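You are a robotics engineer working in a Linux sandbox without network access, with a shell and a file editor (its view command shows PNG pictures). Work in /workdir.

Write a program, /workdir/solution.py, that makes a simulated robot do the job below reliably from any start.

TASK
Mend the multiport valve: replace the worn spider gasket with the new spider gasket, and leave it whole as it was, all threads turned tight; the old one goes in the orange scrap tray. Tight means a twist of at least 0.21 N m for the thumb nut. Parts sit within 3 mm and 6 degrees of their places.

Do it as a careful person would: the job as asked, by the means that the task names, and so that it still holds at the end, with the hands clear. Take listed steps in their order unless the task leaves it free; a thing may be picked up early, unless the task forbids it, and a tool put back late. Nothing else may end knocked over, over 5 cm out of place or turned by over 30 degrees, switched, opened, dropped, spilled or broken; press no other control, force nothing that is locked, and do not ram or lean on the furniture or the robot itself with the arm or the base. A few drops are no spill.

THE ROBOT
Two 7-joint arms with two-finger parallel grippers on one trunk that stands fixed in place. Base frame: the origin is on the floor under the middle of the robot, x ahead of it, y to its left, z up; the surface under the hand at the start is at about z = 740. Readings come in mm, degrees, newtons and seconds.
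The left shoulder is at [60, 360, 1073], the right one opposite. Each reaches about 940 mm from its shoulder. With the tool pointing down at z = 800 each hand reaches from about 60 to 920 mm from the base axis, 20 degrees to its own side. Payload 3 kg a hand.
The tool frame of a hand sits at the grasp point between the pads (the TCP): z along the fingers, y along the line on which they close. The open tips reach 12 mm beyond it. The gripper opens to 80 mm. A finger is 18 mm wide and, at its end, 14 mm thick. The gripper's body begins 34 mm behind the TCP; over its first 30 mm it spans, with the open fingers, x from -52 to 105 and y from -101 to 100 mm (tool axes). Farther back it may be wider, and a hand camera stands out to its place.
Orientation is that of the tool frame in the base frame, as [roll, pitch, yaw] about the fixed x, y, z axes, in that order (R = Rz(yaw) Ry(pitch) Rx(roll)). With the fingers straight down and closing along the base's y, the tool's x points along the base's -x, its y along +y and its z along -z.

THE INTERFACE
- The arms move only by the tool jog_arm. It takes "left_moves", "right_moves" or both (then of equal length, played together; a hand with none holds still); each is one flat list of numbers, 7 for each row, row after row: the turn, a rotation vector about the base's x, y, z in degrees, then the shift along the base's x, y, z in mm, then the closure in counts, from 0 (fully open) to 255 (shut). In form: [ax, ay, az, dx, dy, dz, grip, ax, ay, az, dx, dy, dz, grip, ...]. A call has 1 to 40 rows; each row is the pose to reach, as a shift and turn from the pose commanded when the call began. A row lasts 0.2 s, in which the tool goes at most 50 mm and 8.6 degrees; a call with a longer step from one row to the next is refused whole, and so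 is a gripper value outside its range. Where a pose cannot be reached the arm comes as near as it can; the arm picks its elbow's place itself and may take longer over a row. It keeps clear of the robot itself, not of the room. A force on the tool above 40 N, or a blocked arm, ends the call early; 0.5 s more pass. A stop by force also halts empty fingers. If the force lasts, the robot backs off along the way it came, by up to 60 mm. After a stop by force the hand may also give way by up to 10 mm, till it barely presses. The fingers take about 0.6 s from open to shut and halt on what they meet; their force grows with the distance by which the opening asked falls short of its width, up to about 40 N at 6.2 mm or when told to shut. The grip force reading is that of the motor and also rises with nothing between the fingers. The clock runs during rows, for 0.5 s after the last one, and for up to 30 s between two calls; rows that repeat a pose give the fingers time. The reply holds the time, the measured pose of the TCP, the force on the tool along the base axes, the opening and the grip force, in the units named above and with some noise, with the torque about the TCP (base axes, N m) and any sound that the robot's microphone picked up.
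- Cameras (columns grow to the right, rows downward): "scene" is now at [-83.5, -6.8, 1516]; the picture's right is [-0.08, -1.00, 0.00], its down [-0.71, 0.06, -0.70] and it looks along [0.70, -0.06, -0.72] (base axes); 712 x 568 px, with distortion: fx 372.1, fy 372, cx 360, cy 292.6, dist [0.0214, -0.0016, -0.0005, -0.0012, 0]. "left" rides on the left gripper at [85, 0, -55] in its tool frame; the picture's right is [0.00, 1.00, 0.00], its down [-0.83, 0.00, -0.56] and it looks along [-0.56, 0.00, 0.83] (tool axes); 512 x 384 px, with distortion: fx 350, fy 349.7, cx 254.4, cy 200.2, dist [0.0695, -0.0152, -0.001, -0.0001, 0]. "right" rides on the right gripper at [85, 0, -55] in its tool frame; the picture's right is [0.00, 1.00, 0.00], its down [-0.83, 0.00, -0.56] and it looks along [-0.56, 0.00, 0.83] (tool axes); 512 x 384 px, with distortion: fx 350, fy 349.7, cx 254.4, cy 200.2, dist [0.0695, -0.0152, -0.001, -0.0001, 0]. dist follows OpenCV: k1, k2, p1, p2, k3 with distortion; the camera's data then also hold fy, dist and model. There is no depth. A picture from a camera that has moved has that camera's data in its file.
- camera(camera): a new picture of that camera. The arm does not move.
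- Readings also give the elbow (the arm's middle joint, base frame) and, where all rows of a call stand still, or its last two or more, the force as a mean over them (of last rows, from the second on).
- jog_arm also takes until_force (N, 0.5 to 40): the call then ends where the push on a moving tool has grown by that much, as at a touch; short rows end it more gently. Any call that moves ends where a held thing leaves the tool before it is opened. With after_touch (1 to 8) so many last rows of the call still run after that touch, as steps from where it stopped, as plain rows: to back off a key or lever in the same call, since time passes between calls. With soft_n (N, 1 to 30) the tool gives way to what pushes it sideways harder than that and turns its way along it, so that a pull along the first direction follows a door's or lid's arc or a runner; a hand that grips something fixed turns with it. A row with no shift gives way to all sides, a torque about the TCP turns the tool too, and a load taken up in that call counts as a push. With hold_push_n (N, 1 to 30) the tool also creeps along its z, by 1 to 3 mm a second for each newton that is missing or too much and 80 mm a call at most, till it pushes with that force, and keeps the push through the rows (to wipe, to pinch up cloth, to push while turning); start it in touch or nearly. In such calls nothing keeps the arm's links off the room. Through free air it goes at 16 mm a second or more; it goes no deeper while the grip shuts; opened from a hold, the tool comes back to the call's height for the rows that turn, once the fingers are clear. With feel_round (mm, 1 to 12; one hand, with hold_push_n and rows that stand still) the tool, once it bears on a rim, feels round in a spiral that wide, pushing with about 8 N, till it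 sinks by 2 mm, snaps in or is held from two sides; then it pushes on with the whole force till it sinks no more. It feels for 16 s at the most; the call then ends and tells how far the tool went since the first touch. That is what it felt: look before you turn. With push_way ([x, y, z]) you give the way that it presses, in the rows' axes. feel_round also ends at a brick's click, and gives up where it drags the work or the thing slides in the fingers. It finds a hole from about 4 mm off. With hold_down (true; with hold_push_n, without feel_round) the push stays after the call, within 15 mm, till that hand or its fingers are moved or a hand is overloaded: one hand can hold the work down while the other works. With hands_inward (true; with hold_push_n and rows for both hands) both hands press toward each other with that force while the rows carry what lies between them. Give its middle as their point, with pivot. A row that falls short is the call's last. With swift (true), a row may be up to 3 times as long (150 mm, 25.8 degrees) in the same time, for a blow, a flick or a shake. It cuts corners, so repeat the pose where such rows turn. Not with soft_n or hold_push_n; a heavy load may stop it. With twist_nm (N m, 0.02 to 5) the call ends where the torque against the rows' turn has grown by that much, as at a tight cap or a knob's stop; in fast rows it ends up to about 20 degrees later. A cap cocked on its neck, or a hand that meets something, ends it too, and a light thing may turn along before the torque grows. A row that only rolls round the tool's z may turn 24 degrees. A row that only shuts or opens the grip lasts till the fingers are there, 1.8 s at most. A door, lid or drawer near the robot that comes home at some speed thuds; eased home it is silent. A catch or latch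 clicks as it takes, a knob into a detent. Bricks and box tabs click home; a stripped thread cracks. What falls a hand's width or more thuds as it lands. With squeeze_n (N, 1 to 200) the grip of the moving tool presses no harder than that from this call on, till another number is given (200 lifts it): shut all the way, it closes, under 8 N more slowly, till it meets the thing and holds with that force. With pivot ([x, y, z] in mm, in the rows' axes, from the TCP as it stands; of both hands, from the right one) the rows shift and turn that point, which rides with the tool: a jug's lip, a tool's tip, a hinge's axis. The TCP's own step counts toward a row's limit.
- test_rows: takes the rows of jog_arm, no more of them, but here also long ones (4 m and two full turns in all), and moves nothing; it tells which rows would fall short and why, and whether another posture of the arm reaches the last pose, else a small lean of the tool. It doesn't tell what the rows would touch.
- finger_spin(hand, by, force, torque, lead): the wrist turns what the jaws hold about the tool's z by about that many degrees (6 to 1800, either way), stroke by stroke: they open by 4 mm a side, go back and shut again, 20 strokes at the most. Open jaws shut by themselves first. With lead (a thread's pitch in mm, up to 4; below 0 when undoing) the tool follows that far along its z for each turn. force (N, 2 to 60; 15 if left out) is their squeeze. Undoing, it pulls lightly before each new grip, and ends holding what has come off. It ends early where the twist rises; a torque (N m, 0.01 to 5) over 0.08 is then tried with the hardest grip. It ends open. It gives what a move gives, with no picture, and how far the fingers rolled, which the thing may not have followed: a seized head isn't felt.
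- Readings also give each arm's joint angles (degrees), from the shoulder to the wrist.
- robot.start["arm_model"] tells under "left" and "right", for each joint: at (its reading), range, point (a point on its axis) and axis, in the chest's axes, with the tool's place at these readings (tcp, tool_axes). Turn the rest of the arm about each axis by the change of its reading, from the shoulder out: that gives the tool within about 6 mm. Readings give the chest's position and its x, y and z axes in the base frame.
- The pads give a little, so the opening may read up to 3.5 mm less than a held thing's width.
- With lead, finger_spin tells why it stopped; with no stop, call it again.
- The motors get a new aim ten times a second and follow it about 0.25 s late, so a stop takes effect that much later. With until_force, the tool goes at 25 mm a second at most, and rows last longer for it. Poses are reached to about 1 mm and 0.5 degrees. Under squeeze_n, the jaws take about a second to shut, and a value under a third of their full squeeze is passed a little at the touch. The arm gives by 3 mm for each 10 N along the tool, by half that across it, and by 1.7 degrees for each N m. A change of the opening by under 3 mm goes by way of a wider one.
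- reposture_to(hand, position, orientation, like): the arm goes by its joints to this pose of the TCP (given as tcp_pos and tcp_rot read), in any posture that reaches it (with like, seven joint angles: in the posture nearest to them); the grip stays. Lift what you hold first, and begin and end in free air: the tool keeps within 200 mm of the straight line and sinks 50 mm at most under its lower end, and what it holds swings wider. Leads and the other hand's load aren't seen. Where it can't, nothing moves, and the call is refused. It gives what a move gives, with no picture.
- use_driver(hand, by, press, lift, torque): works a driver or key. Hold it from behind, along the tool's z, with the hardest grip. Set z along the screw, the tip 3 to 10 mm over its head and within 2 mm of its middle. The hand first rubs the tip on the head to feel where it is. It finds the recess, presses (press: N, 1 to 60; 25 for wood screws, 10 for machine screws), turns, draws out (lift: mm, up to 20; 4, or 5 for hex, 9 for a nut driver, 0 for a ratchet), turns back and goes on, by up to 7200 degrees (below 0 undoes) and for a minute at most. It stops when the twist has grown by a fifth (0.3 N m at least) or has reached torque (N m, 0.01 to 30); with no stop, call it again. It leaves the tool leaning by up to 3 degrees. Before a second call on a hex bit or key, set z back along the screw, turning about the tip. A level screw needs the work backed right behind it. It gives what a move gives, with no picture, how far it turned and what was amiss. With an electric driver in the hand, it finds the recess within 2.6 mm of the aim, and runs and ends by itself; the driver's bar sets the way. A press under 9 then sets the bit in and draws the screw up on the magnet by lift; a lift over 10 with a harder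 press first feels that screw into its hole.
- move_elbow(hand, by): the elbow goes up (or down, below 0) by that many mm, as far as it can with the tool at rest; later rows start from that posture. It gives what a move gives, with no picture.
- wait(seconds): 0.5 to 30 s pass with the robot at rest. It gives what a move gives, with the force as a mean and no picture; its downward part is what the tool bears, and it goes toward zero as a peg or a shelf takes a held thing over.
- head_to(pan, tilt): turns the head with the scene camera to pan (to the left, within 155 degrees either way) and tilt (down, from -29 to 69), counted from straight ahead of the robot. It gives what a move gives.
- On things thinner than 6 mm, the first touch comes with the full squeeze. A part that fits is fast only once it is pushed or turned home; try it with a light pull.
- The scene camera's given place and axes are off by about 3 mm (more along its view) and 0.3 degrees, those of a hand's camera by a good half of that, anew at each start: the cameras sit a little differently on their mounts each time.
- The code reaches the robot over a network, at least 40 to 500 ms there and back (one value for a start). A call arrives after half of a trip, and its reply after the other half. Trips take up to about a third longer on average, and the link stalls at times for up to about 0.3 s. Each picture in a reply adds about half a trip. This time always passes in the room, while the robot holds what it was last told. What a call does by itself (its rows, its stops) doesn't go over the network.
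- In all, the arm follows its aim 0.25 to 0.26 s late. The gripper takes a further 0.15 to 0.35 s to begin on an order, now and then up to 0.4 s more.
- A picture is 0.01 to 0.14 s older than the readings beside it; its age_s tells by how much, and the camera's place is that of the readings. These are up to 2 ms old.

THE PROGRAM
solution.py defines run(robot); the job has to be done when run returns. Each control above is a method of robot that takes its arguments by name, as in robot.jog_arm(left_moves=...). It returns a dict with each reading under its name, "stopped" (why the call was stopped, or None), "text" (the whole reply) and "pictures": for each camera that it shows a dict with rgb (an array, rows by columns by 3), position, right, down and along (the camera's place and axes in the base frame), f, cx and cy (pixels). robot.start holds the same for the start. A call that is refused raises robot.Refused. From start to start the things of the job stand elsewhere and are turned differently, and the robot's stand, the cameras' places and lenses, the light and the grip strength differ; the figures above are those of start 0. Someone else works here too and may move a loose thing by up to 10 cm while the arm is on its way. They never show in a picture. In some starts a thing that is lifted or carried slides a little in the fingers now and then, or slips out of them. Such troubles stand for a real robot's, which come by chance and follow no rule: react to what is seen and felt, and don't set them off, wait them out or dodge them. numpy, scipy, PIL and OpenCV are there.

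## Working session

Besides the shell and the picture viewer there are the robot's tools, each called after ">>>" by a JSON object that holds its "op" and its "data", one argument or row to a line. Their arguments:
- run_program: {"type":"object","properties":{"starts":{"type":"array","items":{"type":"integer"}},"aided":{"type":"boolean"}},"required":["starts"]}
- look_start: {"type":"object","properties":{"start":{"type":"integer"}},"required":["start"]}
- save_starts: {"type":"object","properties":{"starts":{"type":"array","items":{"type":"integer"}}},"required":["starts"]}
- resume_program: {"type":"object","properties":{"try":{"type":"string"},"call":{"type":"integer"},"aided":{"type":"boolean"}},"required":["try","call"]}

Start 0 reads:
time: 0.0
left_tcp_pos: [597.2, 217.6, 1103.3]
left_tcp_rot: [180.0, 0.0, -180.0]
left_wrist_force: [-0.2, -0.4, 0.4]
left_moment: [0.01, 0.01, 0.0]
left_grip_width: 79.9
left_grasp_force: 0.1
left_joint angles: [10.5, 0.1, 4.3, 113.6, 0.0, 66.3, 14.9]
left_elbow: [139.0, 339.9, 1390.2]
right_tcp_pos: [536.4, -393.2, 1112.2]
right_tcp_rot: [180.0, 0.0, 180.0]
right_wrist_force: [0.1, 0.6, -0.3]
right_moment: [-0.02, -0.05, 0.02]
right_grip_width: 80.0
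right_grasp_force: 0.1
right_joint angles: [-3.4, -13.8, -0.5, 127.7, -0.1, 66.1, -3.9]
right_elbow: [65.7, -363.6, 1398.9]
chest position: [0.0, -0.0, 1073.1]
chest axes: [[1.0, 0.0, 0.0], [0.0, 1.0, 0.0], [0.0, 0.0, 1.0]]
head pan, tilt: [-4.8, 45.7]
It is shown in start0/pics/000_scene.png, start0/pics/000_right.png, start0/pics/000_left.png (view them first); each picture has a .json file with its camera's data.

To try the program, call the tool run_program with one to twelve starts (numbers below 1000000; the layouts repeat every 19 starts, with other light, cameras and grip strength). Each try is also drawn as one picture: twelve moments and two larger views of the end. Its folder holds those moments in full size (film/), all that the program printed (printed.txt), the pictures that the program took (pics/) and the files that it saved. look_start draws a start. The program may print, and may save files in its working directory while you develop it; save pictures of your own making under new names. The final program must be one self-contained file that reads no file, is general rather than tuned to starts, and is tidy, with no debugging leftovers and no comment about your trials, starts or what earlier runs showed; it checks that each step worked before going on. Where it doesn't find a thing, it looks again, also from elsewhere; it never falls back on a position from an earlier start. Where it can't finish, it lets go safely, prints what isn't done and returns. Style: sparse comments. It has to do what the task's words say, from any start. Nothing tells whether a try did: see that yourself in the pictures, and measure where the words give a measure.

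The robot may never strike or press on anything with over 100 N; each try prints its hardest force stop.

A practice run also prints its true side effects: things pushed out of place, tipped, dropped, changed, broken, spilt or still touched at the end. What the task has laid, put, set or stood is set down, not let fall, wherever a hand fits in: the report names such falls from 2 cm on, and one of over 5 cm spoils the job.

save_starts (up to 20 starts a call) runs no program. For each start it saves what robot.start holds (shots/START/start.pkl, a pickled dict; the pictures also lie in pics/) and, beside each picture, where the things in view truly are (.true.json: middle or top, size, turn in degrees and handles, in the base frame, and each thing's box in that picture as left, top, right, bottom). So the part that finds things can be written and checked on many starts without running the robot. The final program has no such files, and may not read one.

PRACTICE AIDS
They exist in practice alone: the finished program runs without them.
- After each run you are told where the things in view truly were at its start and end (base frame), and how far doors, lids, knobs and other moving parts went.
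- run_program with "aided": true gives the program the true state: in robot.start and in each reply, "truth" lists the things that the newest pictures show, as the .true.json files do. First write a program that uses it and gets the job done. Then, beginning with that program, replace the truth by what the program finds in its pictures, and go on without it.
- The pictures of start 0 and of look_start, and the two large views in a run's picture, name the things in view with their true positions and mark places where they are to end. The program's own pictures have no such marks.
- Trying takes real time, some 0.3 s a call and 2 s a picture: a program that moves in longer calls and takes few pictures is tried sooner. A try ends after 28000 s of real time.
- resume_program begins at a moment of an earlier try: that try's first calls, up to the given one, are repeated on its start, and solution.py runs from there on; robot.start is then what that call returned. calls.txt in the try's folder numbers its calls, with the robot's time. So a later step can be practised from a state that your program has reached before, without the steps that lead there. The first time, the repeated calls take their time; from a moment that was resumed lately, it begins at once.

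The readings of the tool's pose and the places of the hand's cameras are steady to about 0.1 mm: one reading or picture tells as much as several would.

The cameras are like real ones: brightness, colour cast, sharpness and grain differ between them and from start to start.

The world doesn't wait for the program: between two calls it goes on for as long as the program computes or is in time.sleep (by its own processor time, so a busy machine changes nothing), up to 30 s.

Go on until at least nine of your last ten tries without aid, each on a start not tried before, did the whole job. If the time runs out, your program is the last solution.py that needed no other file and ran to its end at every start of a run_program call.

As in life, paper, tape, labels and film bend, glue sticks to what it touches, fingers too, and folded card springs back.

```bash
cd /workdir; ls -laR . | head -50; cat start0/pics/*.json
```

```text
.:
total 16
drwxr-xr-x  4 agent agent 4096 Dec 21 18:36 .
drwxr-xr-x 22 root  root  4096 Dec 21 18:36 ..
drwxr-xr-x  2 agent agent 4096 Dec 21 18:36 pics
drwxr-xr-x  3 agent agent 4096 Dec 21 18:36 start0

./pics:
total 8
drwxr-xr-x 2 agent agent 4096 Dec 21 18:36 .
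drwxr-xr-x 4 agent agent 4096 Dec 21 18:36 ..

./start0:
total 12
drwxr-xr-x 3 agent agent 4096 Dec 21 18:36 .
drwxr-xr-x 4 agent agent 4096 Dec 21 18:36 ..
drwxr-xr-x 2 agent agent 4096 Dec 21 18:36 pics

./start0/pics:
total 964
drwxr-xr-x 2 agent agent   4096 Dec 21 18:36 .
drwxr-xr-x 3 agent agent   4096 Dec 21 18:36 ..
-rw-r--r-- 1 agent agent    273 Jan  1  1970 000_left.json
-rw-r--r-- 1 agent agent 219025 Jan  1  1970 000_left.png
-rw-r--r-- 1 agent agent    272 Jan  1  1970 000_right.json
-rw-r--r-- 1 agent agent 243737 Jan  1  1970 000_right.png
-rw-r--r-- 1 agent agent    275 Jan  1  1970 000_scene.json
-rw-r--r-- 1 agent agent 499651 Jan  1  1970 000_scene.png
{"position": [512.0, 217.2, 1158.5], "right": [0.0001, 1.0, -0.0008], "down": [0.8272, 0.0004, 0.5618], "along": [0.5618, -0.0006, -0.8272], "f": 350.0, "cx": 254.4, "cy": 200.2, "fy": 349.7, "dist": [0.0695, -0.0152, -0.001, -0.0001, 0], "model": "radial", "age_s": 0.033}{"position": [451.8, -393.6, 1167.3], "right": [-0.0, 1.0, -0.0007], "down": [0.8273, 0.0003, 0.5618], "along": [0.5618, -0.0005, -0.8273], "f": 350.0, "cx": 254.4, "cy": 200.2, "fy": 349.7, "dist": [0.0695, -0.0152, -0.001, -0.0001, 0], "model": "radial", "age_s": 0.042}{"position": [-83.5, -6.8, 1516.0], "right": [-0.0844, -0.9964, 0.0], "down": [-0.7134, 0.0605, -0.6982], "along": [0.6957, -0.059, -0.7159], "f": 372.1, "cx": 360.0, "cy": 292.6, "fy": 372.0, "dist": [0.0214, -0.0016, -0.0005, -0.0012, 0], "model": "radial", "age_s": 0.044}
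```

View /workdir/start0/pics/000_scene.png

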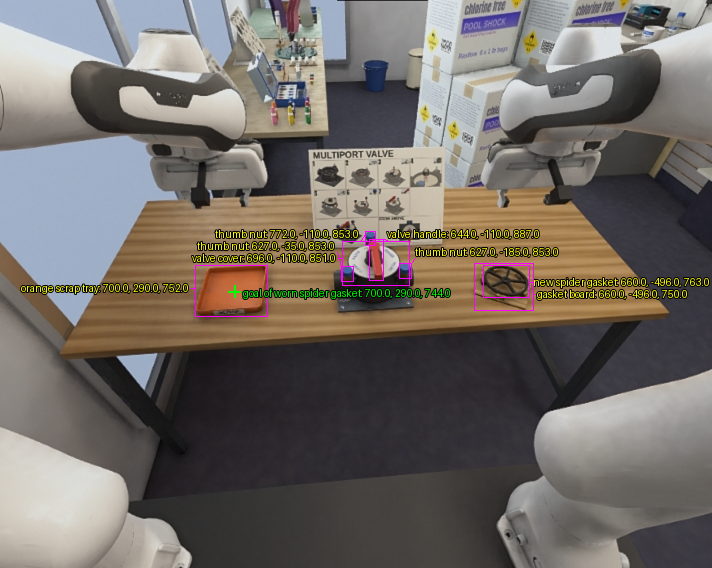

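View /workdir/start0/pics/000_right.png

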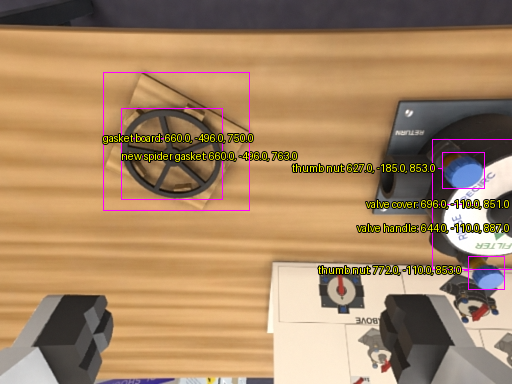

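View /workdir/start0/pics/000_left.png

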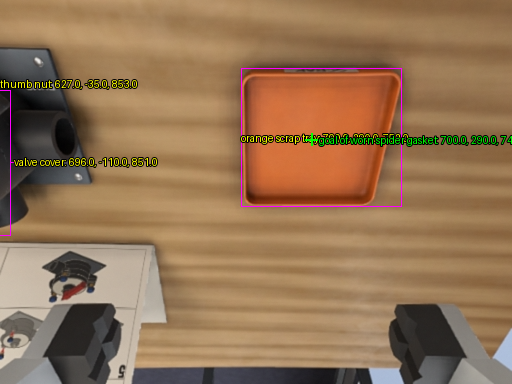

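>>> {"op": "save_starts", "data": {
  "starts": [0,1,2,3,4,5,6,7,8,9,10,11,12,13,14,15,16,17,18]
}}

```text
shots/0: start.pkl, pics/000_scene.true.json, pics/000_right.true.json, pics/000_left.true.json
shots/1: start.pkl, pics/000_scene.true.json, pics/000_right.true.json, pics/000_left.true.json
shots/2: start.pkl, pics/000_scene.true.json, pics/000_right.true.json, pics/000_left.true.json
shots/3: start.pkl, pics/000_scene.true.json, pics/000_right.true.json, pics/000_left.true.json
shots/4: start.pkl, pics/000_scene.true.json, pics/000_right.true.json, pics/000_left.true.json
shots/5: start.pkl, pics/000_scene.true.json, pics/000_right.true.json, pics/000_left.true.json
shots/6: start.pkl, pics/000_scene.true.json, pics/000_right.true.json, pics/000_left.true.json
shots/7: start.pkl, pics/000_scene.true.json, pics/000_right.true.json, pics/000_left.true.json
shots/8: start.pkl, pics/000_scene.true.json, pics/000_right.true.json, pics/000_left.true.json
shots/9: start.pkl, pics/000_scene.true.json, pics/000_right.true.json, pics/000_left.true.json
shots/10: start.pkl, pics/000_scene.true.json, pics/000_right.true.json, pics/000_left.true.json
shots/11: start.pkl, pics/000_scene.true.json, pics/000_right.true.json, pics/000_left.true.json
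shots/12: start.pkl, pics/000_scene.true.json, pics/000_right.true.json, pics/000_left.true.json
shots/13: start.pkl, pics/000_scene.true.json, pics/000_right.true.json, pics/000_left.true.json
shots/14: start.pkl, pics/000_scene.true.json, pics/000_right.true.json, pics/000_left.true.json
shots/15: start.pkl, pics/000_scene.true.json, pics/000_right.true.json, pics/000_left.true.json
shots/16: start.pkl, pics/000_scene.true.json, pics/000_right.true.json, pics/000_left.true.json
shots/17: start.pkl, pics/000_scene.true.json, pics/000_right.true.json, pics/000_left.true.json
shots/18: start.pkl, pics/000_scene.true.json, pics/000_right.true.json, pics/000_left.true.json
```

```bash
cd /workdir; ls -R shots | head -40; nproc; free -g; python3 -c "import cv2, scipy, numpy; print(cv2.__version__, scipy.__version__, numpy.__version__)"; python3 --version; pip list 2>/dev/null
```

```text
shots:
0
1
10
11
12
13
14
15
16
17
18
2
3
4
5
6
7
8
9

shots/0:
pics
start.pkl

shots/0/pics:
000_left.json
000_left.png
000_left.true.json
000_right.json
000_right.png
000_right.true.json
000_scene.json
000_scene.png
000_scene.true.json

shots/1:
pics
start.pkl

2
               total        used        free      shared  buff/cache   available
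Mem:               3           0           3           0           0           3
Swap:              0           0           0
4.12.0 1.16.1 2.3.5
Python 3.13.15
```

```bash
cd /workdir; cat shots/0/pics/000_scene.true.json; echo; python3 -c "
import pickle,json
s=pickle.load(open('shots/0/start.pkl','rb'))
for k,v in s.items():
    if k=='pictures':
        for c,p in v.items(): print(c,{a:(b.shape if a=='rgb' else b) for a,b in p.items()})
    else: print(k,repr(v))
for i in range(19):
    t=json.load(open(f'shots/{i}/pics/000_scene.true.json'))
    s=pickle.load(open(f'shots/{i}/start.pkl','rb'))
    print(i, s['left_tcp_pos'], s['right_tcp_pos'], s['chest position'] if 'chest position' in s else '')
    tt = t if isinstance(t,list) else t.get('things',t)
    for o in tt: print('    ',o)
"
```

```text
{"time_s": 0.0, "things": [{"name": "new spider gasket", "centre": [660.0, -496.0, 763.0], "size": [124.0, 124.0, 7.0], "yaw": -120.0, "tilt": 0, "foot_top_z": [760.0, 767.0], "box": [483, 265, 529, 297]}, {"name": "valve cover", "centre": [696.0, -110.0, 851.0], "size": [187.0, 177.0, 47.0], "yaw": -90.0, "tilt": 0, "foot_top_z": [828.0, 875.0], "box": [342, 241, 409, 285]}, {"name": "valve handle", "centre": [644.0, -110.0, 887.0], "size": [26.0, 136.0, 24.0], "yaw": -90.0, "tilt": 3, "foot_top_z": [872.0, 903.0], "box": [369, 239, 383, 280]}, {"name": "thumb nut", "centre": [772.0, -110.0, 853.0], "size": [30.0, 30.0, 34.0], "yaw": -90.0, "tilt": 0, "foot_top_z": [836.0, 870.0], "box": [365, 231, 375, 245]}, {"name": "thumb nut", "centre": [627.0, -35.0, 853.0], "size": [30.0, 30.0, 34.0], "yaw": -90.0, "tilt": 0, "foot_top_z": [836.0, 870.0], "box": [341, 266, 353, 281]}, {"name": "thumb nut", "centre": [627.0, -185.0, 853.0], "size": [30.0, 30.0, 34.0], "yaw": -90.0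, "tilt": 0, "foot_top_z": [836.0, 870.0], "box": [399, 263, 411, 278]}, {"name": "scrap", "top": [700.0, 290.0, 744.0], "size": [169.0, 169.0], "yaw": -90.0}, {"name": "orange scrap tray", "centre": [700.0, 290.0, 752.0], "size": [175.0, 175.0, 25.0], "yaw": -90.0, "tilt": 0, "foot_top_z": [740.0, 765.0], "box": [195, 265, 267, 316]}, {"name": "gasket board", "centre": [660.0, -496.0, 750.0], "size": [144.0, 144.0, 20.0], "yaw": -120.0, "tilt": 0, "foot_top_z": [740.0, 760.0], "box": [474, 263, 533, 310]}]}
stopped None
text 'time: 0.0\nleft_tcp_pos: [597.2, 217.6, 1103.3]\nleft_tcp_rot: [180.0, 0.0, -180.0]\nleft_wrist_force: [-0.2, -0.4, 0.4]\nleft_moment: [0.01, 0.01, 0.0]\nleft_grip_width: 79.9\nleft_grasp_force: 0.1\nleft_joint angles: [10.5, 0.1, 4.3, 113.6, 0.0, 66.3, 14.9]\nleft_elbow: [139.0, 339.9, 1390.2]\nright_tcp_pos: [536.4, -393.2, 1112.2]\nright_tcp_rot: [180.0, 0.0, 180.0]\nright_wrist_force: [0.1, 0.6, -0.3]\nright_moment: [-0.02, -0.05, 0.02]\nright_grip_width: 80.0\nright_grasp_force: 0.1\nright_joint angles: [-3.4, -13.8, -0.5, 127.7, -0.1, 66.1, -3.9]\nright_elbow: [65.7, -363.6, 1398.9]\nchest position: [0.0, -0.0, 1073.1]\nchest axes: [[1.0, 0.0, 0.0], [0.0, 1.0, 0.0], [0.0, 0.0, 1.0]]\nhead pan, tilt: [-4.8, 45.7]'
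time 0.0
left_tcp_pos [597.2, 217.6, 1103.3]
left_tcp_rot [180.0, 0.0, -180.0]
left_wrist_force [-0.2, -0.4, 0.4]
left_moment [0.01, 0.01, 0.0]
left_grip_width 79.9
left_grasp_force 0.1
left_joint angles [10.5, 0.1, 4.3, 113.6, 0.0, 66.3, 14.9]
left_elbow [139.0, 339.9, 1390.2]
right_tcp_pos [536.4, -393.2, 1112.2]
right_tcp_rot [180.0, 0.0, 180.0]
right_wrist_force [0.1, 0.6, -0.3]
right_moment [-0.02, -0.05, 0.02]
right_grip_width 80.0
right_grasp_force 0.1
right_joint angles [-3.4, -13.8, -0.5, 127.7, -0.1, 66.1, -3.9]
right_elbow [65.7, -363.6, 1398.9]
chest position [0.0, -0.0, 1073.1]
chest axes [[1.0, 0.0, 0.0], [0.0, 1.0, 0.0], [0.0, 0.0, 1.0]]
head pan, tilt [-4.8, 45.7]
scene {'position': array([ -83.5,   -6.8, 1516. ]), 'right': array([-0.0844, -0.9964,  0.    ]), 'down': array([-0.7134,  0.0605, -0.6982]), 'along': array([ 0.6957, -0.059 , -0.7159]), 'f': 372.1, 'cx': 360.0, 'cy': 292.6, 'fy': 372.0, 'dist': array([ 0.0214, -0.0016, -0.0005, -0.0012,  0.    ]), 'model': 'radial', 'age_s': 0.044, 'rgb': (568, 712, 3)}
right {'position': array([ 451.8, -393.6, 1167.3]), 'right': array([-0.e+00,  1.e+00, -7.e-04]), 'down': array([8.273e-01, 3.000e-04, 5.618e-01]), 'along': array([ 5.618e-01, -5.000e-04, -8.273e-01]), 'f': 350.0, 'cx': 254.4, 'cy': 200.2, 'fy': 349.7, 'dist': array([ 0.0695, -0.0152, -0.001 , -0.0001,  0.    ]), 'model': 'radial', 'age_s': 0.042, 'rgb': (384, 512, 3)}
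left {'position': array([ 512. ,  217.2, 1158.5]), 'right': array([ 1.e-04,  1.e+00, -8.e-04]), 'down': array([8.272e-01, 4.000e-04, 5.618e-01]), 'along': array([ 5.618e-01, -6.000e-04, -8.272e-01]), 'f': 350.0, 'cx': 254.4, 'cy': 200.2, 'fy': 349.7, 'dist': array([ 0.0695, -0.0152, -0.001 , -0.0001,  0.    ]), 'model': 'radial', 'age_s': 0.033, 'rgb': (384, 512, 3)}
arm_model {'left': {'at': [10.54, 0.08, 4.32, 113.6, -0.01, 66.32, 14.87], 'range': [[-164.0, 164.0], [-99.0, 99.0], [-164.0, 164.0], [6.0, 174.0], [-164.0, 164.0], [-33.0, 179.0], [-209.0, 119.0]], 'point': [[60.0, 360.0, 0.0], [60.0, 360.0, 0.0], [60.4, 359.9, 316.0], [140.2, 338.8, 315.9], [512.1, 240.0, 237.2], [512.1, 240.0, 237.2], [597.2, 217.5, 130.2]], 'axis': [[0.0, 0.0, -1.0], [0.1829, 0.9831, 0.0], [-0.0014, 0.0003, -1.0], [0.2565, 0.9665, -0.0001], [-0.8851, 0.2349, 0.4017], [0.2566, 0.9665, 0.0], [0.0, 0.0, 1.0]], 'slides': [False, False, False, False, False, False, False], 'tcp': [597.2, 217.5, 30.2], 'tool_axes': [[-1.0, -0.0001, 0.0], [-0.0001, 1.0, 0.0], [0.0, 0.0, -1.0]]}, 'right': {'at': [-3.41, -13.77, -0.55, 127.69, -0.15, 66.07, -3.89], 'range': [[-164.0, 164.0], [-99.0, 99.0], [-164.0, 164.0], [6.0, 174.0], [-164.0, 164.0], [-33.0, 179.0], [-209.0, 119.0]], 'point': [[60.0, -360.0, 0.0], [60.0, -360.0, 0.0], [-15.1, -355.5, 306.9], [64.8, -361.1, 326.6], [448.4, -387.4, 246.3], [448.4, -387.4, 246.3], [536.2, -393.3, 139.3]], 'axis': [[0.0, 0.0, 1.0], [0.0595, 0.9982, 0.0], [-0.2377, 0.0142, 0.9712], [0.0688, 0.9976, 0.0023], [0.912, -0.062, -0.4055], [0.0678, 0.9977, -0.0001], [0.0001, -0.0001, -1.0]], 'slides': [False, False, False, False, False, False, False], 'tcp': [536.2, -393.3, 39.3], 'tool_axes': [[-1.0, -0.0001, -0.0001], [-0.0001, 1.0, -0.0001], [0.0001, -0.0001, -1.0]]}}
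0 [597.2, 217.6, 1103.3] [536.4, -393.2, 1112.2] [0.0, -0.0, 1073.1]
     {'name': 'new spider gasket', 'centre': [660.0, -496.0, 763.0], 'size': [124.0, 124.0, 7.0], 'yaw': -120.0, 'tilt': 0, 'foot_top_z': [760.0, 767.0], 'box': [483, 265, 529, 297]}
     {'name': 'valve cover', 'centre': [696.0, -110.0, 851.0], 'size': [187.0, 177.0, 47.0], 'yaw': -90.0, 'tilt': 0, 'foot_top_z': [828.0, 875.0], 'box': [342, 241, 409, 285]}
     {'name': 'valve handle', 'centre': [644.0, -110.0, 887.0], 'size': [26.0, 136.0, 24.0], 'yaw': -90.0, 'tilt': 3, 'foot_top_z': [872.0, 903.0], 'box': [369, 239, 383, 280]}
     {'name': 'thumb nut', 'centre': [772.0, -110.0, 853.0], 'size': [30.0, 30.0, 34.0], 'yaw': -90.0, 'tilt': 0, 'foot_top_z': [836.0, 870.0], 'box': [365, 231, 375, 245]}
     {'name': 'thumb nut', 'centre': [627.0, -35.0, 853.0], 'size': [30.0, 30.0, 34.0], 'yaw': -90.0, 'tilt': 0, 'foot_top_z': [836.0, 870.0], 'box': [341, 266, 353, 281]}
     {'name': 'thumb nut', 'centre': [627.0, -185.0, 853.0], 'size': [30.0, 30.0, 34.0], 'yaw': -90.0, 'tilt': 0, 'foot_top_z': [836.0, 870.0], 'box': [399, 263, 411, 278]}
     {'name': 'scrap', 'top': [700.0, 290.0, 744.0], 'size': [169.0, 169.0], 'yaw': -90.0}
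     {'name': 'orange scrap tray', 'centre': [700.0, 290.0, 752.0], 'size': [175.0, 175.0, 25.0], 'yaw': -90.0, 'tilt': 0, 'foot_top_z': [740.0, 765.0], 'box': [195, 265, 267, 316]}
     {'name': 'gasket board', 'centre': [660.0, -496.0, 750.0], 'size': [144.0, 144.0, 20.0], 'yaw': -120.0, 'tilt': 0, 'foot_top_z': [740.0, 760.0], 'box': [474, 263, 533, 310]}
1 [591.4, 159.3, 1108.1] [584.6, -267.5, 1097.4] [0.2, 0.1, 1073.2]
     {'name': 'new spider gasket', 'centre': [686.0, -444.0, 763.0], 'size': [124.0, 124.0, 7.0], 'yaw': -90.0, 'tilt': 0, 'foot_top_z': [760.0, 767.0], 'box': [477, 354, 521, 385]}
     {'name': 'valve cover', 'centre': [696.0, -60.0, 851.0], 'size': [187.0, 177.0, 47.0], 'yaw': -90.0, 'tilt': 0, 'foot_top_z': [828.0, 875.0], 'box': [341, 332, 406, 375]}
     {'name': 'valve handle', 'centre': [644.0, -60.0, 887.0], 'size': [26.0, 136.0, 24.0], 'yaw': -90.0, 'tilt': 3, 'foot_top_z': [872.0, 903.0], 'box': [368, 331, 379, 372]}
     {'name': 'thumb nut', 'centre': [772.0, -60.0, 853.0], 'size': [30.0, 30.0, 34.0], 'yaw': -90.0, 'tilt': 0, 'foot_top_z': [836.0, 870.0], 'box': [366, 323, 376, 336]}
     {'name': 'thumb nut', 'centre': [627.0, 15.0, 853.0], 'size': [30.0, 30.0, 34.0], 'yaw': -90.0, 'tilt': 0, 'foot_top_z': [836.0, 870.0], 'box': [340, 357, 352, 371]}
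     {'name': 'thumb nut', 'centre': [627.0, -136.0, 853.0], 'size': [30.0, 30.0, 34.0], 'yaw': -90.0, 'tilt': 0, 'foot_top_z': [836.0, 870.0], 'box': [396, 355, 407, 370]}
     {'name': 'scrap', 'top': [700.0, 340.0, 744.0], 'size': [169.0, 169.0], 'yaw': -90.0}
     {'name': 'gasket board', 'centre': [686.0, -444.0, 750.0], 'size': [144.0, 144.0, 20.0], 'yaw': -90.0, 'tilt': 0, 'foot_top_z': [740.0, 760.0], 'box': [466, 356, 531, 394]}
     {'name': 'orange scrap tray', 'centre': [700.0, 340.0, 752.0], 'size': [175.0, 175.0, 25.0], 'yaw': -90.0, 'tilt': 0, 'foot_top_z': [740.0, 765.0], 'box': [201, 351, 274, 399]}
2 [585.7, 181.9, 1150.9] [508.5, -246.1, 1125.3] [0.0, -0.2, 1073.1]
     {'name': 'new spider gasket', 'centre': [840.0, -533.0, 763.0], 'size': [124.0, 124.0, 7.0], 'yaw': -65.0, 'tilt': 0, 'foot_top_z': [760.0, 767.0], 'box': [501, 249, 543, 276]}
     {'name': 'valve cover', 'centre': [746.0, -110.0, 851.0], 'size': [187.0, 177.0, 47.0], 'yaw': -90.0, 'tilt': 0, 'foot_top_z': [828.0, 875.0], 'box': [363, 246, 429, 287]}
     {'name': 'valve handle', 'centre': [694.0, -110.0, 887.0], 'size': [26.0, 136.0, 24.0], 'yaw': -90.0, 'tilt': 3, 'foot_top_z': [872.0, 903.0], 'box': [391, 242, 403, 282]}
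     {'name': 'thumb nut', 'centre': [822.0, -110.0, 853.0], 'size': [30.0, 30.0, 34.0], 'yaw': -90.0, 'tilt': 0, 'foot_top_z': [836.0, 870.0], 'box': [388, 237, 398, 249]}
     {'name': 'thumb nut', 'centre': [677.0, -35.0, 853.0], 'size': [30.0, 30.0, 34.0], 'yaw': -90.0, 'tilt': 0, 'foot_top_z': [836.0, 870.0], 'box': [363, 267, 375, 282]}
     {'name': 'thumb nut', 'centre': [677.0, -186.0, 853.0], 'size': [30.0, 30.0, 34.0], 'yaw': -90.0, 'tilt': 0, 'foot_top_z': [836.0, 870.0], 'box': [419, 267, 431, 282]}
     {'name': 'scrap', 'top': [750.0, 290.0, 744.0], 'size': [169.0, 169.0], 'yaw': -90.0}
3 [492.5, 148.6, 1079.3] [510.2, -363.3, 1121.1] [-0.0, -0.1, 1072.9]
     {'name': 'new spider gasket', 'centre': [662.0, -486.0, 763.0], 'size': [124.0, 124.0, 7.0], 'yaw': -82.0, 'tilt': 0, 'foot_top_z': [760.0, 767.0], 'box': [444, 324, 484, 352]}
     {'name': 'valve cover', 'centre': [696.0, -110.0, 851.0], 'size': [187.0, 177.0, 47.0], 'yaw': -90.0, 'tilt': 0, 'foot_top_z': [828.0, 875.0], 'box': [320, 310, 381, 350]}
     {'name': 'valve handle', 'centre': [644.0, -110.0, 887.0], 'size': [26.0, 136.0, 24.0], 'yaw': -90.0, 'tilt': 3, 'foot_top_z': [872.0, 903.0], 'box': [343, 306, 358, 345]}
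     {'name': 'thumb nut', 'centre': [772.0, -110.0, 853.0], 'size': [30.0, 30.0, 34.0], 'yaw': -90.0, 'tilt': 0, 'foot_top_z': [836.0, 870.0], 'box': [340, 300, 349, 312]}
     {'name': 'thumb nut', 'centre': [627.0, -35.0, 853.0], 'size': [30.0, 30.0, 34.0], 'yaw': -90.0, 'tilt': 0, 'foot_top_z': [836.0, 870.0], 'box': [319, 333, 330, 347]}
     {'name': 'thumb nut', 'centre': [627.0, -185.0, 853.0], 'size': [30.0, 30.0, 34.0], 'yaw': -90.0, 'tilt': 0, 'foot_top_z': [836.0, 870.0], 'box': [371, 327, 382, 340]}
     {'name': 'scrap', 'top': [700.0, 290.0, 744.0], 'size': [169.0, 169.0], 'yaw': -90.0}
     {'name': 'orange scrap tray', 'centre': [700.0, 290.0, 752.0], 'size': [175.0, 175.0, 25.0], 'yaw': -90.0, 'tilt': 0, 'foot_top_z': [740.0, 765.0], 'box': [180, 336, 250, 389]}
     {'name': 'gasket board', 'centre': [661.0, -486.0, 750.0], 'size': [144.0, 144.0, 20.0], 'yaw': -82.0, 'tilt': 0, 'foot_top_z': [740.0, 760.0], 'box': [432, 323, 494, 362]}
4 [603.8, 244.5, 1164.9] [566.2, -326.9, 1139.8] [0.0, -0.0, 1073.0]
     {'name': 'new spider gasket', 'centre': [814.0, -385.0, 763.0], 'size': [124.0, 124.0, 7.0], 'yaw': -103.0, 'tilt': 0, 'foot_top_z': [760.0, 767.0], 'box': [443, 343, 477, 367]}
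     {'name': 'valve cover', 'centre': [796.0, -110.0, 851.0], 'size': [187.0, 177.0, 47.0], 'yaw': -90.0, 'tilt': 0, 'foot_top_z': [828.0, 875.0], 'box': [363, 328, 416, 361]}
     {'name': 'valve handle', 'centre': [744.0, -110.0, 887.0], 'size': [26.0, 136.0, 24.0], 'yaw': -90.0, 'tilt': 3, 'foot_top_z': [872.0, 903.0], 'box': [384, 326, 395, 357]}
     {'name': 'thumb nut', 'centre': [872.0, -110.0, 853.0], 'size': [30.0, 30.0, 34.0], 'yaw': -90.0, 'tilt': 0, 'foot_top_z': [836.0, 870.0], 'box': [383, 320, 391, 330]}
     {'name': 'thumb nut', 'centre': [727.0, -35.0, 853.0], 'size': [30.0, 30.0, 34.0], 'yaw': -90.0, 'tilt': 0, 'foot_top_z': [836.0, 870.0], 'box': [363, 345, 372, 357]}
     {'name': 'thumb nut', 'centre': [727.0, -185.0, 853.0], 'size': [30.0, 30.0, 34.0], 'yaw': -90.0, 'tilt': 0, 'foot_top_z': [836.0, 870.0], 'box': [408, 345, 417, 357]}
     {'name': 'scrap', 'top': [800.0, 290.0, 744.0], 'size': [169.0, 169.0], 'yaw': -90.0}
5 [580.8, 238.7, 1123.5] [619.9, -188.0, 1120.4] [0.1, -0.0, 1072.8]
     {'name': 'new spider gasket', 'centre': [797.0, -276.0, 763.0], 'size': [124.0, 124.0, 7.0], 'yaw': -82.0, 'tilt': 0, 'foot_top_z': [760.0, 767.0], 'box': [423, 292, 459, 316]}
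     {'name': 'valve cover', 'centre': [797.0, 40.0, 851.0], 'size': [187.0, 177.0, 47.0], 'yaw': -90.0, 'tilt': 0, 'foot_top_z': [828.0, 875.0], 'box': [325, 272, 380, 305]}
     {'name': 'valve handle', 'centre': [744.0, 40.0, 887.0], 'size': [26.0, 136.0, 24.0], 'yaw': -90.0, 'tilt': 3, 'foot_top_z': [872.0, 903.0], 'box': [349, 268, 358, 301]}
     {'name': 'thumb nut', 'centre': [872.0, 40.0, 853.0], 'size': [30.0, 30.0, 34.0], 'yaw': -90.0, 'tilt': 0, 'foot_top_z': [836.0, 870.0], 'box': [350, 263, 358, 272]}
     {'name': 'thumb nut', 'centre': [727.0, 115.0, 853.0], 'size': [30.0, 30.0, 34.0], 'yaw': -90.0, 'tilt': 0, 'foot_top_z': [836.0, 870.0], 'box': [325, 289, 334, 301]}
     {'name': 'thumb nut', 'centre': [727.0, -36.0, 853.0], 'size': [30.0, 30.0, 34.0], 'yaw': -90.0, 'tilt': 0, 'foot_top_z': [836.0, 870.0], 'box': [371, 289, 380, 302]}
     {'name': 'scrap', 'top': [800.0, 440.0, 744.0], 'size': [169.0, 169.0], 'yaw': -90.0}
     {'name': 'gasket board', 'centre': [796.0, -276.0, 750.0], 'size': [144.0, 144.0, 20.0], 'yaw': -82.0, 'tilt': 0, 'foot_top_z': [740.0, 760.0], 'box': [416, 293, 466, 323]}
6 [612.8, 281.3, 1102.9] [487.4, -164.8, 1125.9] [0.1, -0.1, 1073.0]
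     {'name': 'new spider gasket', 'centre': [837.0, -289.0, 763.0], 'size': [124.0, 124.0, 7.0], 'yaw': -104.0, 'tilt': 0, 'foot_top_z': [760.0, 767.0], 'box': [441, 270, 475, 292]}
     {'name': 'valve cover', 'centre': [697.0, 40.0, 851.0], 'size': [187.0, 177.0, 47.0], 'yaw': -90.0, 'tilt': 0, 'foot_top_z': [828.0, 875.0], 'box': [344, 269, 398, 305]}
     {'name': 'valve handle', 'centre': [644.0, 40.0, 887.0], 'size': [26.0, 136.0, 24.0], 'yaw': -90.0, 'tilt': 3, 'foot_top_z': [872.0, 903.0], 'box': [366, 267, 376, 301]}
     {'name': 'thumb nut', 'centre': [772.0, 40.0, 853.0], 'size': [30.0, 30.0, 34.0], 'yaw': -90.0, 'tilt': 0, 'foot_top_z': [836.0, 870.0], 'box': [370, 262, 378, 271]}
     {'name': 'thumb nut', 'centre': [627.0, 115.0, 853.0], 'size': [30.0, 30.0, 34.0], 'yaw': -90.0, 'tilt': 0, 'foot_top_z': [836.0, 870.0], 'box': [344, 286, 353, 298]}
     {'name': 'thumb nut', 'centre': [627.0, -36.0, 853.0], 'size': [30.0, 30.0, 34.0], 'yaw': -90.0, 'tilt': 0, 'foot_top_z': [836.0, 870.0], 'box': [389, 289, 399, 302]}
< truncated lines 90-105 >
...'thumb nut', 'centre': [772.0, -10.0, 853.0], 'size': [30.0, 30.0, 34.0], 'yaw': -90.0, 'tilt': 0, 'foot_top_z': [836.0, 870.0], 'box': [368, 264, 376, 272]}
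     {'name': 'thumb nut', 'centre': [627.0, 65.0, 853.0], 'size': [30.0, 30.0, 34.0], 'yaw': -90.0, 'tilt': 0, 'foot_top_z': [836.0, 870.0], 'box': [347, 287, 355, 297]}
     {'name': 'thumb nut', 'centre': [627.0, -86.0, 853.0], 'size': [30.0, 30.0, 34.0], 'yaw': -90.0, 'tilt': 0, 'foot_top_z': [836.0, 870.0], 'box': [389, 288, 397, 299]}
     {'name': 'scrap', 'top': [700.0, 390.0, 744.0], 'size': [169.0, 169.0], 'yaw': -90.0}
     {'name': 'gasket board', 'centre': [736.0, -301.0, 750.0], 'size': [144.0, 144.0, 20.0], 'yaw': -76.0, 'tilt': 0, 'foot_top_z': [740.0, 760.0], 'box': [419, 282, 465, 312]}
9 [507.2, 115.1, 1149.4] [497.5, -224.1, 1078.4] [-0.0, -0.2, 1073.0]
     {'name': 'new spider gasket', 'centre': [811.0, -410.0, 763.0], 'size': [124.0, 124.0, 7.0], 'yaw': -78.0, 'tilt': 0, 'foot_top_z': [760.0, 767.0], 'box': [445, 264, 483, 289]}
     {'name': 'valve cover', 'centre': [746.0, -110.0, 851.0], 'size': [187.0, 177.0, 47.0], 'yaw': -90.0, 'tilt': 0, 'foot_top_z': [828.0, 875.0], 'box': [354, 259, 413, 295]}
     {'name': 'valve handle', 'centre': [694.0, -110.0, 887.0], 'size': [26.0, 136.0, 24.0], 'yaw': -90.0, 'tilt': 3, 'foot_top_z': [872.0, 903.0], 'box': [378, 255, 389, 291]}
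     {'name': 'thumb nut', 'centre': [822.0, -110.0, 853.0], 'size': [30.0, 30.0, 34.0], 'yaw': -90.0, 'tilt': 0, 'foot_top_z': [836.0, 870.0], 'box': [375, 250, 384, 261]}
     {'name': 'thumb nut', 'centre': [677.0, -35.0, 853.0], 'size': [30.0, 30.0, 34.0], 'yaw': -90.0, 'tilt': 0, 'foot_top_z': [836.0, 870.0], 'box': [354, 278, 364, 292]}
     {'name': 'thumb nut', 'centre': [677.0, -186.0, 853.0], 'size': [30.0, 30.0, 34.0], 'yaw': -90.0, 'tilt': 0, 'foot_top_z': [836.0, 870.0], 'box': [404, 276, 414, 290]}
     {'name': 'scrap', 'top': [750.0, 290.0, 744.0], 'size': [169.0, 169.0], 'yaw': -90.0}
10 [332.1, 50.3, 1137.4] [550.1, -379.6, 1100.2] [-0.1, 0.1, 1072.9]
     {'name': 'new spider gasket', 'centre': [744.0, -554.0, 763.0], 'size': [124.0, 124.0, 7.0], 'yaw': -77.0, 'tilt': 0, 'foot_top_z': [760.0, 767.0], 'box': [443, 264, 473, 284]}
     {'name': 'valve cover', 'centre': [696.0, -110.0, 851.0], 'size': [187.0, 177.0, 47.0], 'yaw': -90.0, 'tilt': 0, 'foot_top_z': [828.0, 875.0], 'box': [337, 264, 384, 295]}
     {'name': 'valve handle', 'centre': [644.0, -110.0, 887.0], 'size': [26.0, 136.0, 24.0], 'yaw': -90.0, 'tilt': 3, 'foot_top_z': [872.0, 903.0], 'box': [355, 261, 366, 291]}
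     {'name': 'thumb nut', 'centre': [772.0, -110.0, 853.0], 'size': [30.0, 30.0, 34.0], 'yaw': -90.0, 'tilt': 0, 'foot_top_z': [836.0, 870.0], 'box': [352, 256, 360, 265]}
     {'name': 'thumb nut', 'centre': [627.0, -35.0, 853.0], 'size': [30.0, 30.0, 34.0], 'yaw': -90.0, 'tilt': 0, 'foot_top_z': [836.0, 870.0], 'box': [336, 281, 345, 292]}
     {'name': 'thumb nut', 'centre': [627.0, -185.0, 853.0], 'size': [30.0, 30.0, 34.0], 'yaw': -90.0, 'tilt': 0, 'foot_top_z': [836.0, 870.0], 'box': [377, 277, 385, 289]}
     {'name': 'scrap', 'top': [700.0, 290.0, 744.0], 'size': [169.0, 169.0], 'yaw': -90.0}
     {'name': 'gasket board', 'centre': [743.0, -555.0, 750.0], 'size': [144.0, 144.0, 20.0], 'yaw': -77.0, 'tilt': 0, 'foot_top_z': [740.0, 760.0], 'box': [434, 264, 481, 292]}
11 [648.3, 196.2, 1128.0] [497.9, -245.1, 1107.6] [0.0, -0.0, 1072.8]
     {'name': 'new spider gasket', 'centre': [767.0, -448.0, 763.0], 'size': [124.0, 124.0, 7.0], 'yaw': -60.0, 'tilt': 0, 'foot_top_z': [760.0, 767.0], 'box': [457, 282, 491, 304]}
     {'name': 'valve cover', 'centre': [696.0, -60.0, 851.0], 'size': [187.0, 177.0, 47.0], 'yaw': -90.0, 'tilt': 0, 'foot_top_z': [828.0, 875.0], 'box': [352, 276, 405, 309]}
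     {'name': 'valve handle', 'centre': [644.0, -60.0, 887.0], 'size': [26.0, 136.0, 24.0], 'yaw': -90.0, 'tilt': 3, 'foot_top_z': [872.0, 903.0], 'box': [375, 274, 384, 306]}
     {'name': 'thumb nut', 'centre': [772.0, -60.0, 853.0], 'size': [30.0, 30.0, 34.0], 'yaw': -90.0, 'tilt': 0, 'foot_top_z': [836.0, 870.0], 'box': [373, 268, 381, 277]}
     {'name': 'thumb nut', 'centre': [627.0, 15.0, 853.0], 'size': [30.0, 30.0, 34.0], 'yaw': -90.0, 'tilt': 0, 'foot_top_z': [836.0, 870.0], 'box': [352, 293, 361, 306]}
     {'name': 'thumb nut', 'centre': [627.0, -136.0, 853.0], 'size': [30.0, 30.0, 34.0], 'yaw': -90.0, 'tilt': 0, 'foot_top_z': [836.0, 870.0], 'box': [396, 293, 405, 306]}
     {'name': 'scrap', 'top': [700.0, 340.0, 744.0], 'size': [169.0, 169.0], 'yaw': -90.0}
     {'name': 'orange scrap tray', 'centre': [700.0, 340.0, 752.0], 'size': [175.0, 175.0, 25.0], 'yaw': -90.0, 'tilt': 0, 'foot_top_z': [740.0, 765.0], 'box': [242, 289, 298, 324]}
12 [581.4, 175.9, 1134.1] [539.9, -277.6, 1144.3] [-0.0, -0.0, 1073.0]
     {'name': 'new spider gasket', 'centre': [783.0, -326.0, 763.0], 'size': [124.0, 124.0, 7.0], 'yaw': -80.0, 'tilt': 0, 'foot_top_z': [760.0, 767.0], 'box': [409, 330, 441, 353]}
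     {'name': 'valve cover', 'centre': [796.0, -60.0, 851.0], 'size': [187.0, 177.0, 47.0], 'yaw': -90.0, 'tilt': 0, 'foot_top_z': [828.0, 875.0], 'box': [335, 314, 384, 345]}
     {'name': 'valve handle', 'centre': [744.0, -60.0, 887.0], 'size': [26.0, 136.0, 24.0], 'yaw': -90.0, 'tilt': 3, 'foot_top_z': [872.0, 903.0], 'box': [354, 311, 363, 340]}
     {'name': 'thumb nut', 'centre': [872.0, -60.0, 853.0], 'size': [30.0, 30.0, 34.0], 'yaw': -90.0, 'tilt': 0, 'foot_top_z': [836.0, 870.0], 'box': [354, 306, 361, 314]}
     {'name': 'thumb nut', 'centre': [727.0, 15.0, 853.0], 'size': [30.0, 30.0, 34.0], 'yaw': -90.0, 'tilt': 0, 'foot_top_z': [836.0, 870.0], 'box': [334, 330, 343, 341]}
     {'name': 'thumb nut', 'centre': [727.0, -135.0, 853.0], 'size': [30.0, 30.0, 34.0], 'yaw': -90.0, 'tilt': 0, 'foot_top_z': [836.0, 870.0], 'box': [376, 328, 384, 340]}
     {'name': 'scrap', 'top': [800.0, 340.0, 744.0], 'size': [169.0, 169.0], 'yaw': -90.0}
13 [656.9, 220.0, 1102.0] [532.7, -345.3, 1083.0] [-0.2, -0.0, 1073.0]
     {'name': 'new spider gasket', 'centre': [837.0, -473.0, 763.0], 'size': [124.0, 124.0, 7.0], 'yaw': -122.0, 'tilt': 0, 'foot_top_z': [760.0, 767.0], 'box': [462, 317, 501, 342]}
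     {'name': 'valve cover', 'centre': [796.0, -110.0, 851.0], 'size': [187.0, 177.0, 47.0], 'yaw': -90.0, 'tilt': 0, 'foot_top_z': [828.0, 875.0], 'box': [347, 307, 409, 345]}
     {'name': 'valve handle', 'centre': [744.0, -110.0, 887.0], 'size': [26.0, 136.0, 24.0], 'yaw': -90.0, 'tilt': 3, 'foot_top_z': [872.0, 903.0], 'box': [372, 303, 384, 340]}
     {'name': 'thumb nut', 'centre': [872.0, -110.0, 853.0], 'size': [30.0, 30.0, 34.0], 'yaw': -90.0, 'tilt': 0, 'foot_top_z': [836.0, 870.0], 'box': [369, 298, 379, 310]}
     {'name': 'thumb nut', 'centre': [727.0, -35.0, 853.0], 'size': [30.0, 30.0, 34.0], 'yaw': -90.0, 'tilt': 0, 'foot_top_z': [836.0, 870.0], 'box': [347, 327, 358, 341]}
     {'name': 'thumb nut', 'centre': [727.0, -185.0, 853.0], 'size': [30.0, 30.0, 34.0], 'yaw': -90.0, 'tilt': 0, 'foot_top_z': [836.0, 870.0], 'box': [399, 325, 409, 339]}
     {'name': 'scrap', 'top': [800.0, 290.0, 744.0], 'size': [169.0, 169.0], 'yaw': -90.0}
     {'name': 'orange scrap tray', 'centre': [800.0, 290.0, 752.0], 'size': [175.0, 175.0, 25.0], 'yaw': -90.0, 'tilt': 0, 'foot_top_z': [740.0, 765.0], 'box': [214, 327, 280, 372]}
14 [659.4, 156.6, 1111.5] [461.4, -304.7, 1166.1] [0.2, -0.0, 1073.0]
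     {'name': 'new spider gasket', 'centre': [781.0, -551.0, 763.0], 'size': [124.0, 124.0, 7.0], 'yaw': -54.0, 'tilt': 0, 'foot_top_z': [760.0, 767.0], 'box': [448, 316, 481, 337]}
     {'name': 'valve cover', 'centre': [696.0, -160.0, 851.0], 'size': [187.0, 177.0, 47.0], 'yaw': -90.0, 'tilt': 0, 'foot_top_z': [828.0, 875.0], 'box': [349, 320, 403, 356]}
     {'name': 'valve handle', 'centre': [644.0, -160.0, 887.0], 'size': [26.0, 136.0, 24.0], 'yaw': -90.0, 'tilt': 3, 'foot_top_z': [872.0, 903.0], 'box': [370, 319, 384, 352]}
     {'name': 'thumb nut', 'centre': [772.0, -160.0, 853.0], 'size': [30.0, 30.0, 34.0], 'yaw': -90.0, 'tilt': 0, 'foot_top_z': [836.0, 870.0], 'box': [366, 312, 374, 323]}
     {'name': 'thumb nut', 'centre': [627.0, -85.0, 853.0], 'size': [30.0, 30.0, 34.0], 'yaw': -90.0, 'tilt': 0, 'foot_top_z': [836.0, 870.0], 'box': [349, 340, 358, 353]}
     {'name': 'thumb nut', 'centre': [627.0, -235.0, 853.0], 'size': [30.0, 30.0, 34.0], 'yaw': -90.0, 'tilt': 0, 'foot_top_z': [836.0, 870.0], 'box': [395, 336, 404, 349]}
     {'name': 'scrap', 'top': [700.0, 240.0, 744.0], 'size': [169.0, 169.0], 'yaw': -90.0}
     {'name': 'orange scrap tray', 'centre': [700.0, 240.0, 752.0], 'size': [175.0, 175.0, 25.0], 'yaw': -90.0, 'tilt': 0, 'foot_top_z': [740.0, 765.0], 'box': [228, 341, 288, 387]}
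15 [599.4, 218.0, 1123.6] [457.7, -291.1, 1170.2] [-0.1, -0.1, 1073.0]
     {'name': 'new spider gasket', 'centre': [761.0, -419.0, 763.0], 'size': [124.0, 124.0, 7.0], 'yaw': -96.0, 'tilt': 0, 'foot_top_z': [760.0, 767.0], 'box': [456, 261, 496, 287]}
     {'name': 'valve cover', 'centre': [746.0, -110.0, 851.0], 'size': [187.0, 177.0, 47.0], 'yaw': -90.0, 'tilt': 0, 'foot_top_z': [828.0, 875.0], 'box': [354, 245, 415, 283]}
     {'name': 'valve handle', 'centre': [694.0, -110.0, 887.0], 'size': [26.0, 136.0, 24.0], 'yaw': -90.0, 'tilt': 3, 'foot_top_z': [872.0, 903.0], 'box': [379, 242, 392, 279]}
     {'name': 'thumb nut', 'centre': [822.0, -110.0, 853.0], 'size': [30.0, 30.0, 34.0], 'yaw': -90.0, 'tilt': 0, 'foot_top_z': [836.0, 870.0], 'box': [376, 236, 386, 248]}
     {'name': 'thumb nut', 'centre': [677.0, -35.0, 853.0], 'size': [30.0, 30.0, 34.0], 'yaw': -90.0, 'tilt': 0, 'foot_top_z': [836.0, 870.0], 'box': [354, 266, 365, 280]}
     {'name': 'thumb nut', 'centre': [677.0, -185.0, 853.0], 'size': [30.0, 30.0, 34.0], 'yaw': -90.0, 'tilt': 0, 'foot_top_z': [836.0, 870.0], 'box': [406, 264, 417, 278]}
     {'name': 'scrap', 'top': [750.0, 290.0, 744.0], 'size': [169.0, 169.0], 'yaw': -90.0}
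     {'name': 'orange scrap tray', 'centre': [750.0, 290.0, 752.0], 'size': [175.0, 175.0, 25.0], 'yaw': -90.0, 'tilt': 0, 'foot_top_z': [740.0, 765.0], 'box': [224, 264, 288, 307]}
16 [553.5, 145.9, 1123.3] [479.5, -261.4, 1140.1] [0.2, 0.1, 1072.9]
     {'name': 'new spider gasket', 'centre': [778.0, -493.0, 763.0], 'size': [124.0, 124.0, 7.0], 'yaw': -72.0, 'tilt': 0, 'foot_top_z': [760.0, 767.0], 'box': [475, 282, 512, 306]}
     {'name': 'valve cover', 'centre': [746.0, -110.0, 851.0], 'size': [187.0, 177.0, 47.0], 'yaw': -90.0, 'tilt': 0, 'foot_top_z': [828.0, 875.0], 'box': [363, 268, 419, 303]}
     {'name': 'valve handle', 'centre': [694.0, -110.0, 887.0], 'size': [26.0, 136.0, 24.0], 'yaw': -90.0, 'tilt': 3, 'foot_top_z': [872.0, 903.0], 'box': [387, 267, 397, 299]}
     {'name': 'thumb nut', 'centre': [822.0, -110.0, 853.0], 'size': [30.0, 30.0, 34.0], 'yaw': -90.0, 'tilt': 0, 'foot_top_z': [836.0, 870.0], 'box': [384, 260, 393, 272]}
     {'name': 'thumb nut', 'centre': [677.0, -35.0, 853.0], 'size': [30.0, 30.0, 34.0], 'yaw': -90.0, 'tilt': 0, 'foot_top_z': [836.0, 870.0], 'box': [364, 287, 373, 299]}
     {'name': 'thumb nut', 'centre': [677.0, -185.0, 853.0], 'size': [30.0, 30.0, 34.0], 'yaw': -90.0, 'tilt': 0, 'foot_top_z': [836.0, 870.0], 'box': [411, 287, 421, 299]}
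     {'name': 'scrap', 'top': [750.0, 290.0, 744.0], 'size': [169.0, 169.0], 'yaw': -90.0}
     {'name': 'orange scrap tray', 'centre': [750.0, 290.0, 752.0], 'size': [175.0, 175.0, 25.0], 'yaw': -90.0, 'tilt': 0, 'foot_top_z': [740.0, 765.0], 'box': [245, 284, 304, 321]}
17 [624.3, 274.8, 1144.7] [637.5, -246.3, 1100.5] [0.2, -0.0, 1073.0]
     {'name': 'new spider gasket', 'centre': [753.0, -397.0, 763.0], 'size': [124.0, 124.0, 7.0], 'yaw': -123.0, 'tilt': 0, 'foot_top_z': [760.0, 767.0], 'box': [479, 291, 523, 321]}
     {'name': 'valve cover', 'centre': [697.0, 40.0, 851.0], 'size': [187.0, 177.0, 47.0], 'yaw': -90.0, 'tilt': 0, 'foot_top_z': [828.0, 875.0], 'box': [320, 278, 388, 321]}
     {'name': 'valve handle', 'centre': [644.0, 40.0, 887.0], 'size': [26.0, 136.0, 24.0], 'yaw': -90.0, 'tilt': 3, 'foot_top_z': [872.0, 903.0], 'box': [349, 276, 360, 318]}
     {'name': 'thumb nut', 'centre': [772.0, 40.0, 853.0], 'size': [30.0, 30.0, 34.0], 'yaw': -90.0, 'tilt': 0, 'foot_top_z': [836.0, 870.0], 'box': [351, 267, 361, 280]}
     {'name': 'thumb nut', 'centre': [627.0, 115.0, 853.0], 'size': [30.0, 30.0, 34.0], 'yaw': -90.0, 'tilt': 0, 'foot_top_z': [836.0, 870.0], 'box': [319, 301, 331, 316]}
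     {'name': 'thumb nut', 'centre': [627.0, -36.0, 853.0], 'size': [30.0, 30.0, 34.0], 'yaw': -90.0, 'tilt': 0, 'foot_top_z': [836.0, 870.0], 'box': [377, 302, 388, 317]}
     {'name': 'scrap', 'top': [700.0, 440.0, 744.0], 'size': [169.0, 169.0], 'yaw': -90.0}
     {'name': 'gasket board', 'centre': [753.0, -396.0, 750.0], 'size': [144.0, 144.0, 20.0], 'yaw': -123.0, 'tilt': 0, 'foot_top_z': [740.0, 760.0], 'box': [468, 288, 530, 335]}
     {'name': 'orange scrap tray', 'centre': [700.0, 440.0, 752.0], 'size': [175.0, 175.0, 25.0], 'yaw': -90.0, 'tilt': 0, 'foot_top_z': [740.0, 765.0], 'box': [180, 292, 256, 339]}
     {'name': 'leaflet', 'centre': [918.0, -44.0, 873.0], 'size': [420.0, 193.0, 265.0], 'yaw': -87.0, 'tilt': 0, 'foot_top_z': [740.0, 1005.0], 'box': [315, 195, 453, 294]}
18 [569.9, 155.4, 1091.8] [521.3, -271.5, 1132.8] [0.0, 0.0, 1073.2]
     {'name': 'new spider gasket', 'centre': [663.0, -371.0, 763.0], 'size': [124.0, 124.0, 7.0], 'yaw': -82.0, 'tilt': 0, 'foot_top_z': [760.0, 767.0], 'box': [431, 260, 470, 289]}
     {'name': 'valve cover', 'centre': [696.0, -60.0, 851.0], 'size': [187.0, 177.0, 47.0], 'yaw': -90.0, 'tilt': 0, 'foot_top_z': [828.0, 875.0], 'box': [322, 238, 384, 279]}
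     {'name': 'valve handle', 'centre': [644.0, -60.0, 887.0], 'size': [26.0, 136.0, 24.0], 'yaw': -90.0, 'tilt': 3, 'foot_top_z': [872.0, 903.0], 'box': [346, 236, 358, 274]}
     {'name': 'thumb nut', 'centre': [772.0, -60.0, 853.0], 'size': [30.0, 30.0, 34.0], 'yaw': -90.0, 'tilt': 0, 'foot_top_z': [836.0, 870.0], 'box': [345, 229, 354, 241]}
     {'name': 'thumb nut', 'centre': [627.0, 15.0, 853.0], 'size': [30.0, 30.0, 34.0], 'yaw': -90.0, 'tilt': 0, 'foot_top_z': [836.0, 870.0], 'box': [321, 261, 332, 276]}
     {'name': 'thumb nut', 'centre': [627.0, -136.0, 853.0], 'size': [30.0, 30.0, 34.0], 'yaw': -90.0, 'tilt': 0, 'foot_top_z': [836.0, 870.0], 'box': [375, 258, 385, 272]}
     {'name': 'scrap', 'top': [700.0, 340.0, 744.0], 'size': [169.0, 169.0], 'yaw': -90.0}
     {'name': 'orange scrap tray', 'centre': [700.0, 340.0, 752.0], 'size': [175.0, 175.0, 25.0], 'yaw': -90.0, 'tilt': 0, 'foot_top_z': [740.0, 765.0], 'box': [188, 261, 256, 309]}
     {'name': 'gasket board', 'centre': [662.0, -371.0, 750.0], 'size': [144.0, 144.0, 20.0], 'yaw': -82.0, 'tilt': 0, 'foot_top_z': [740.0, 760.0], 'box': [420, 260, 480, 298]}
```

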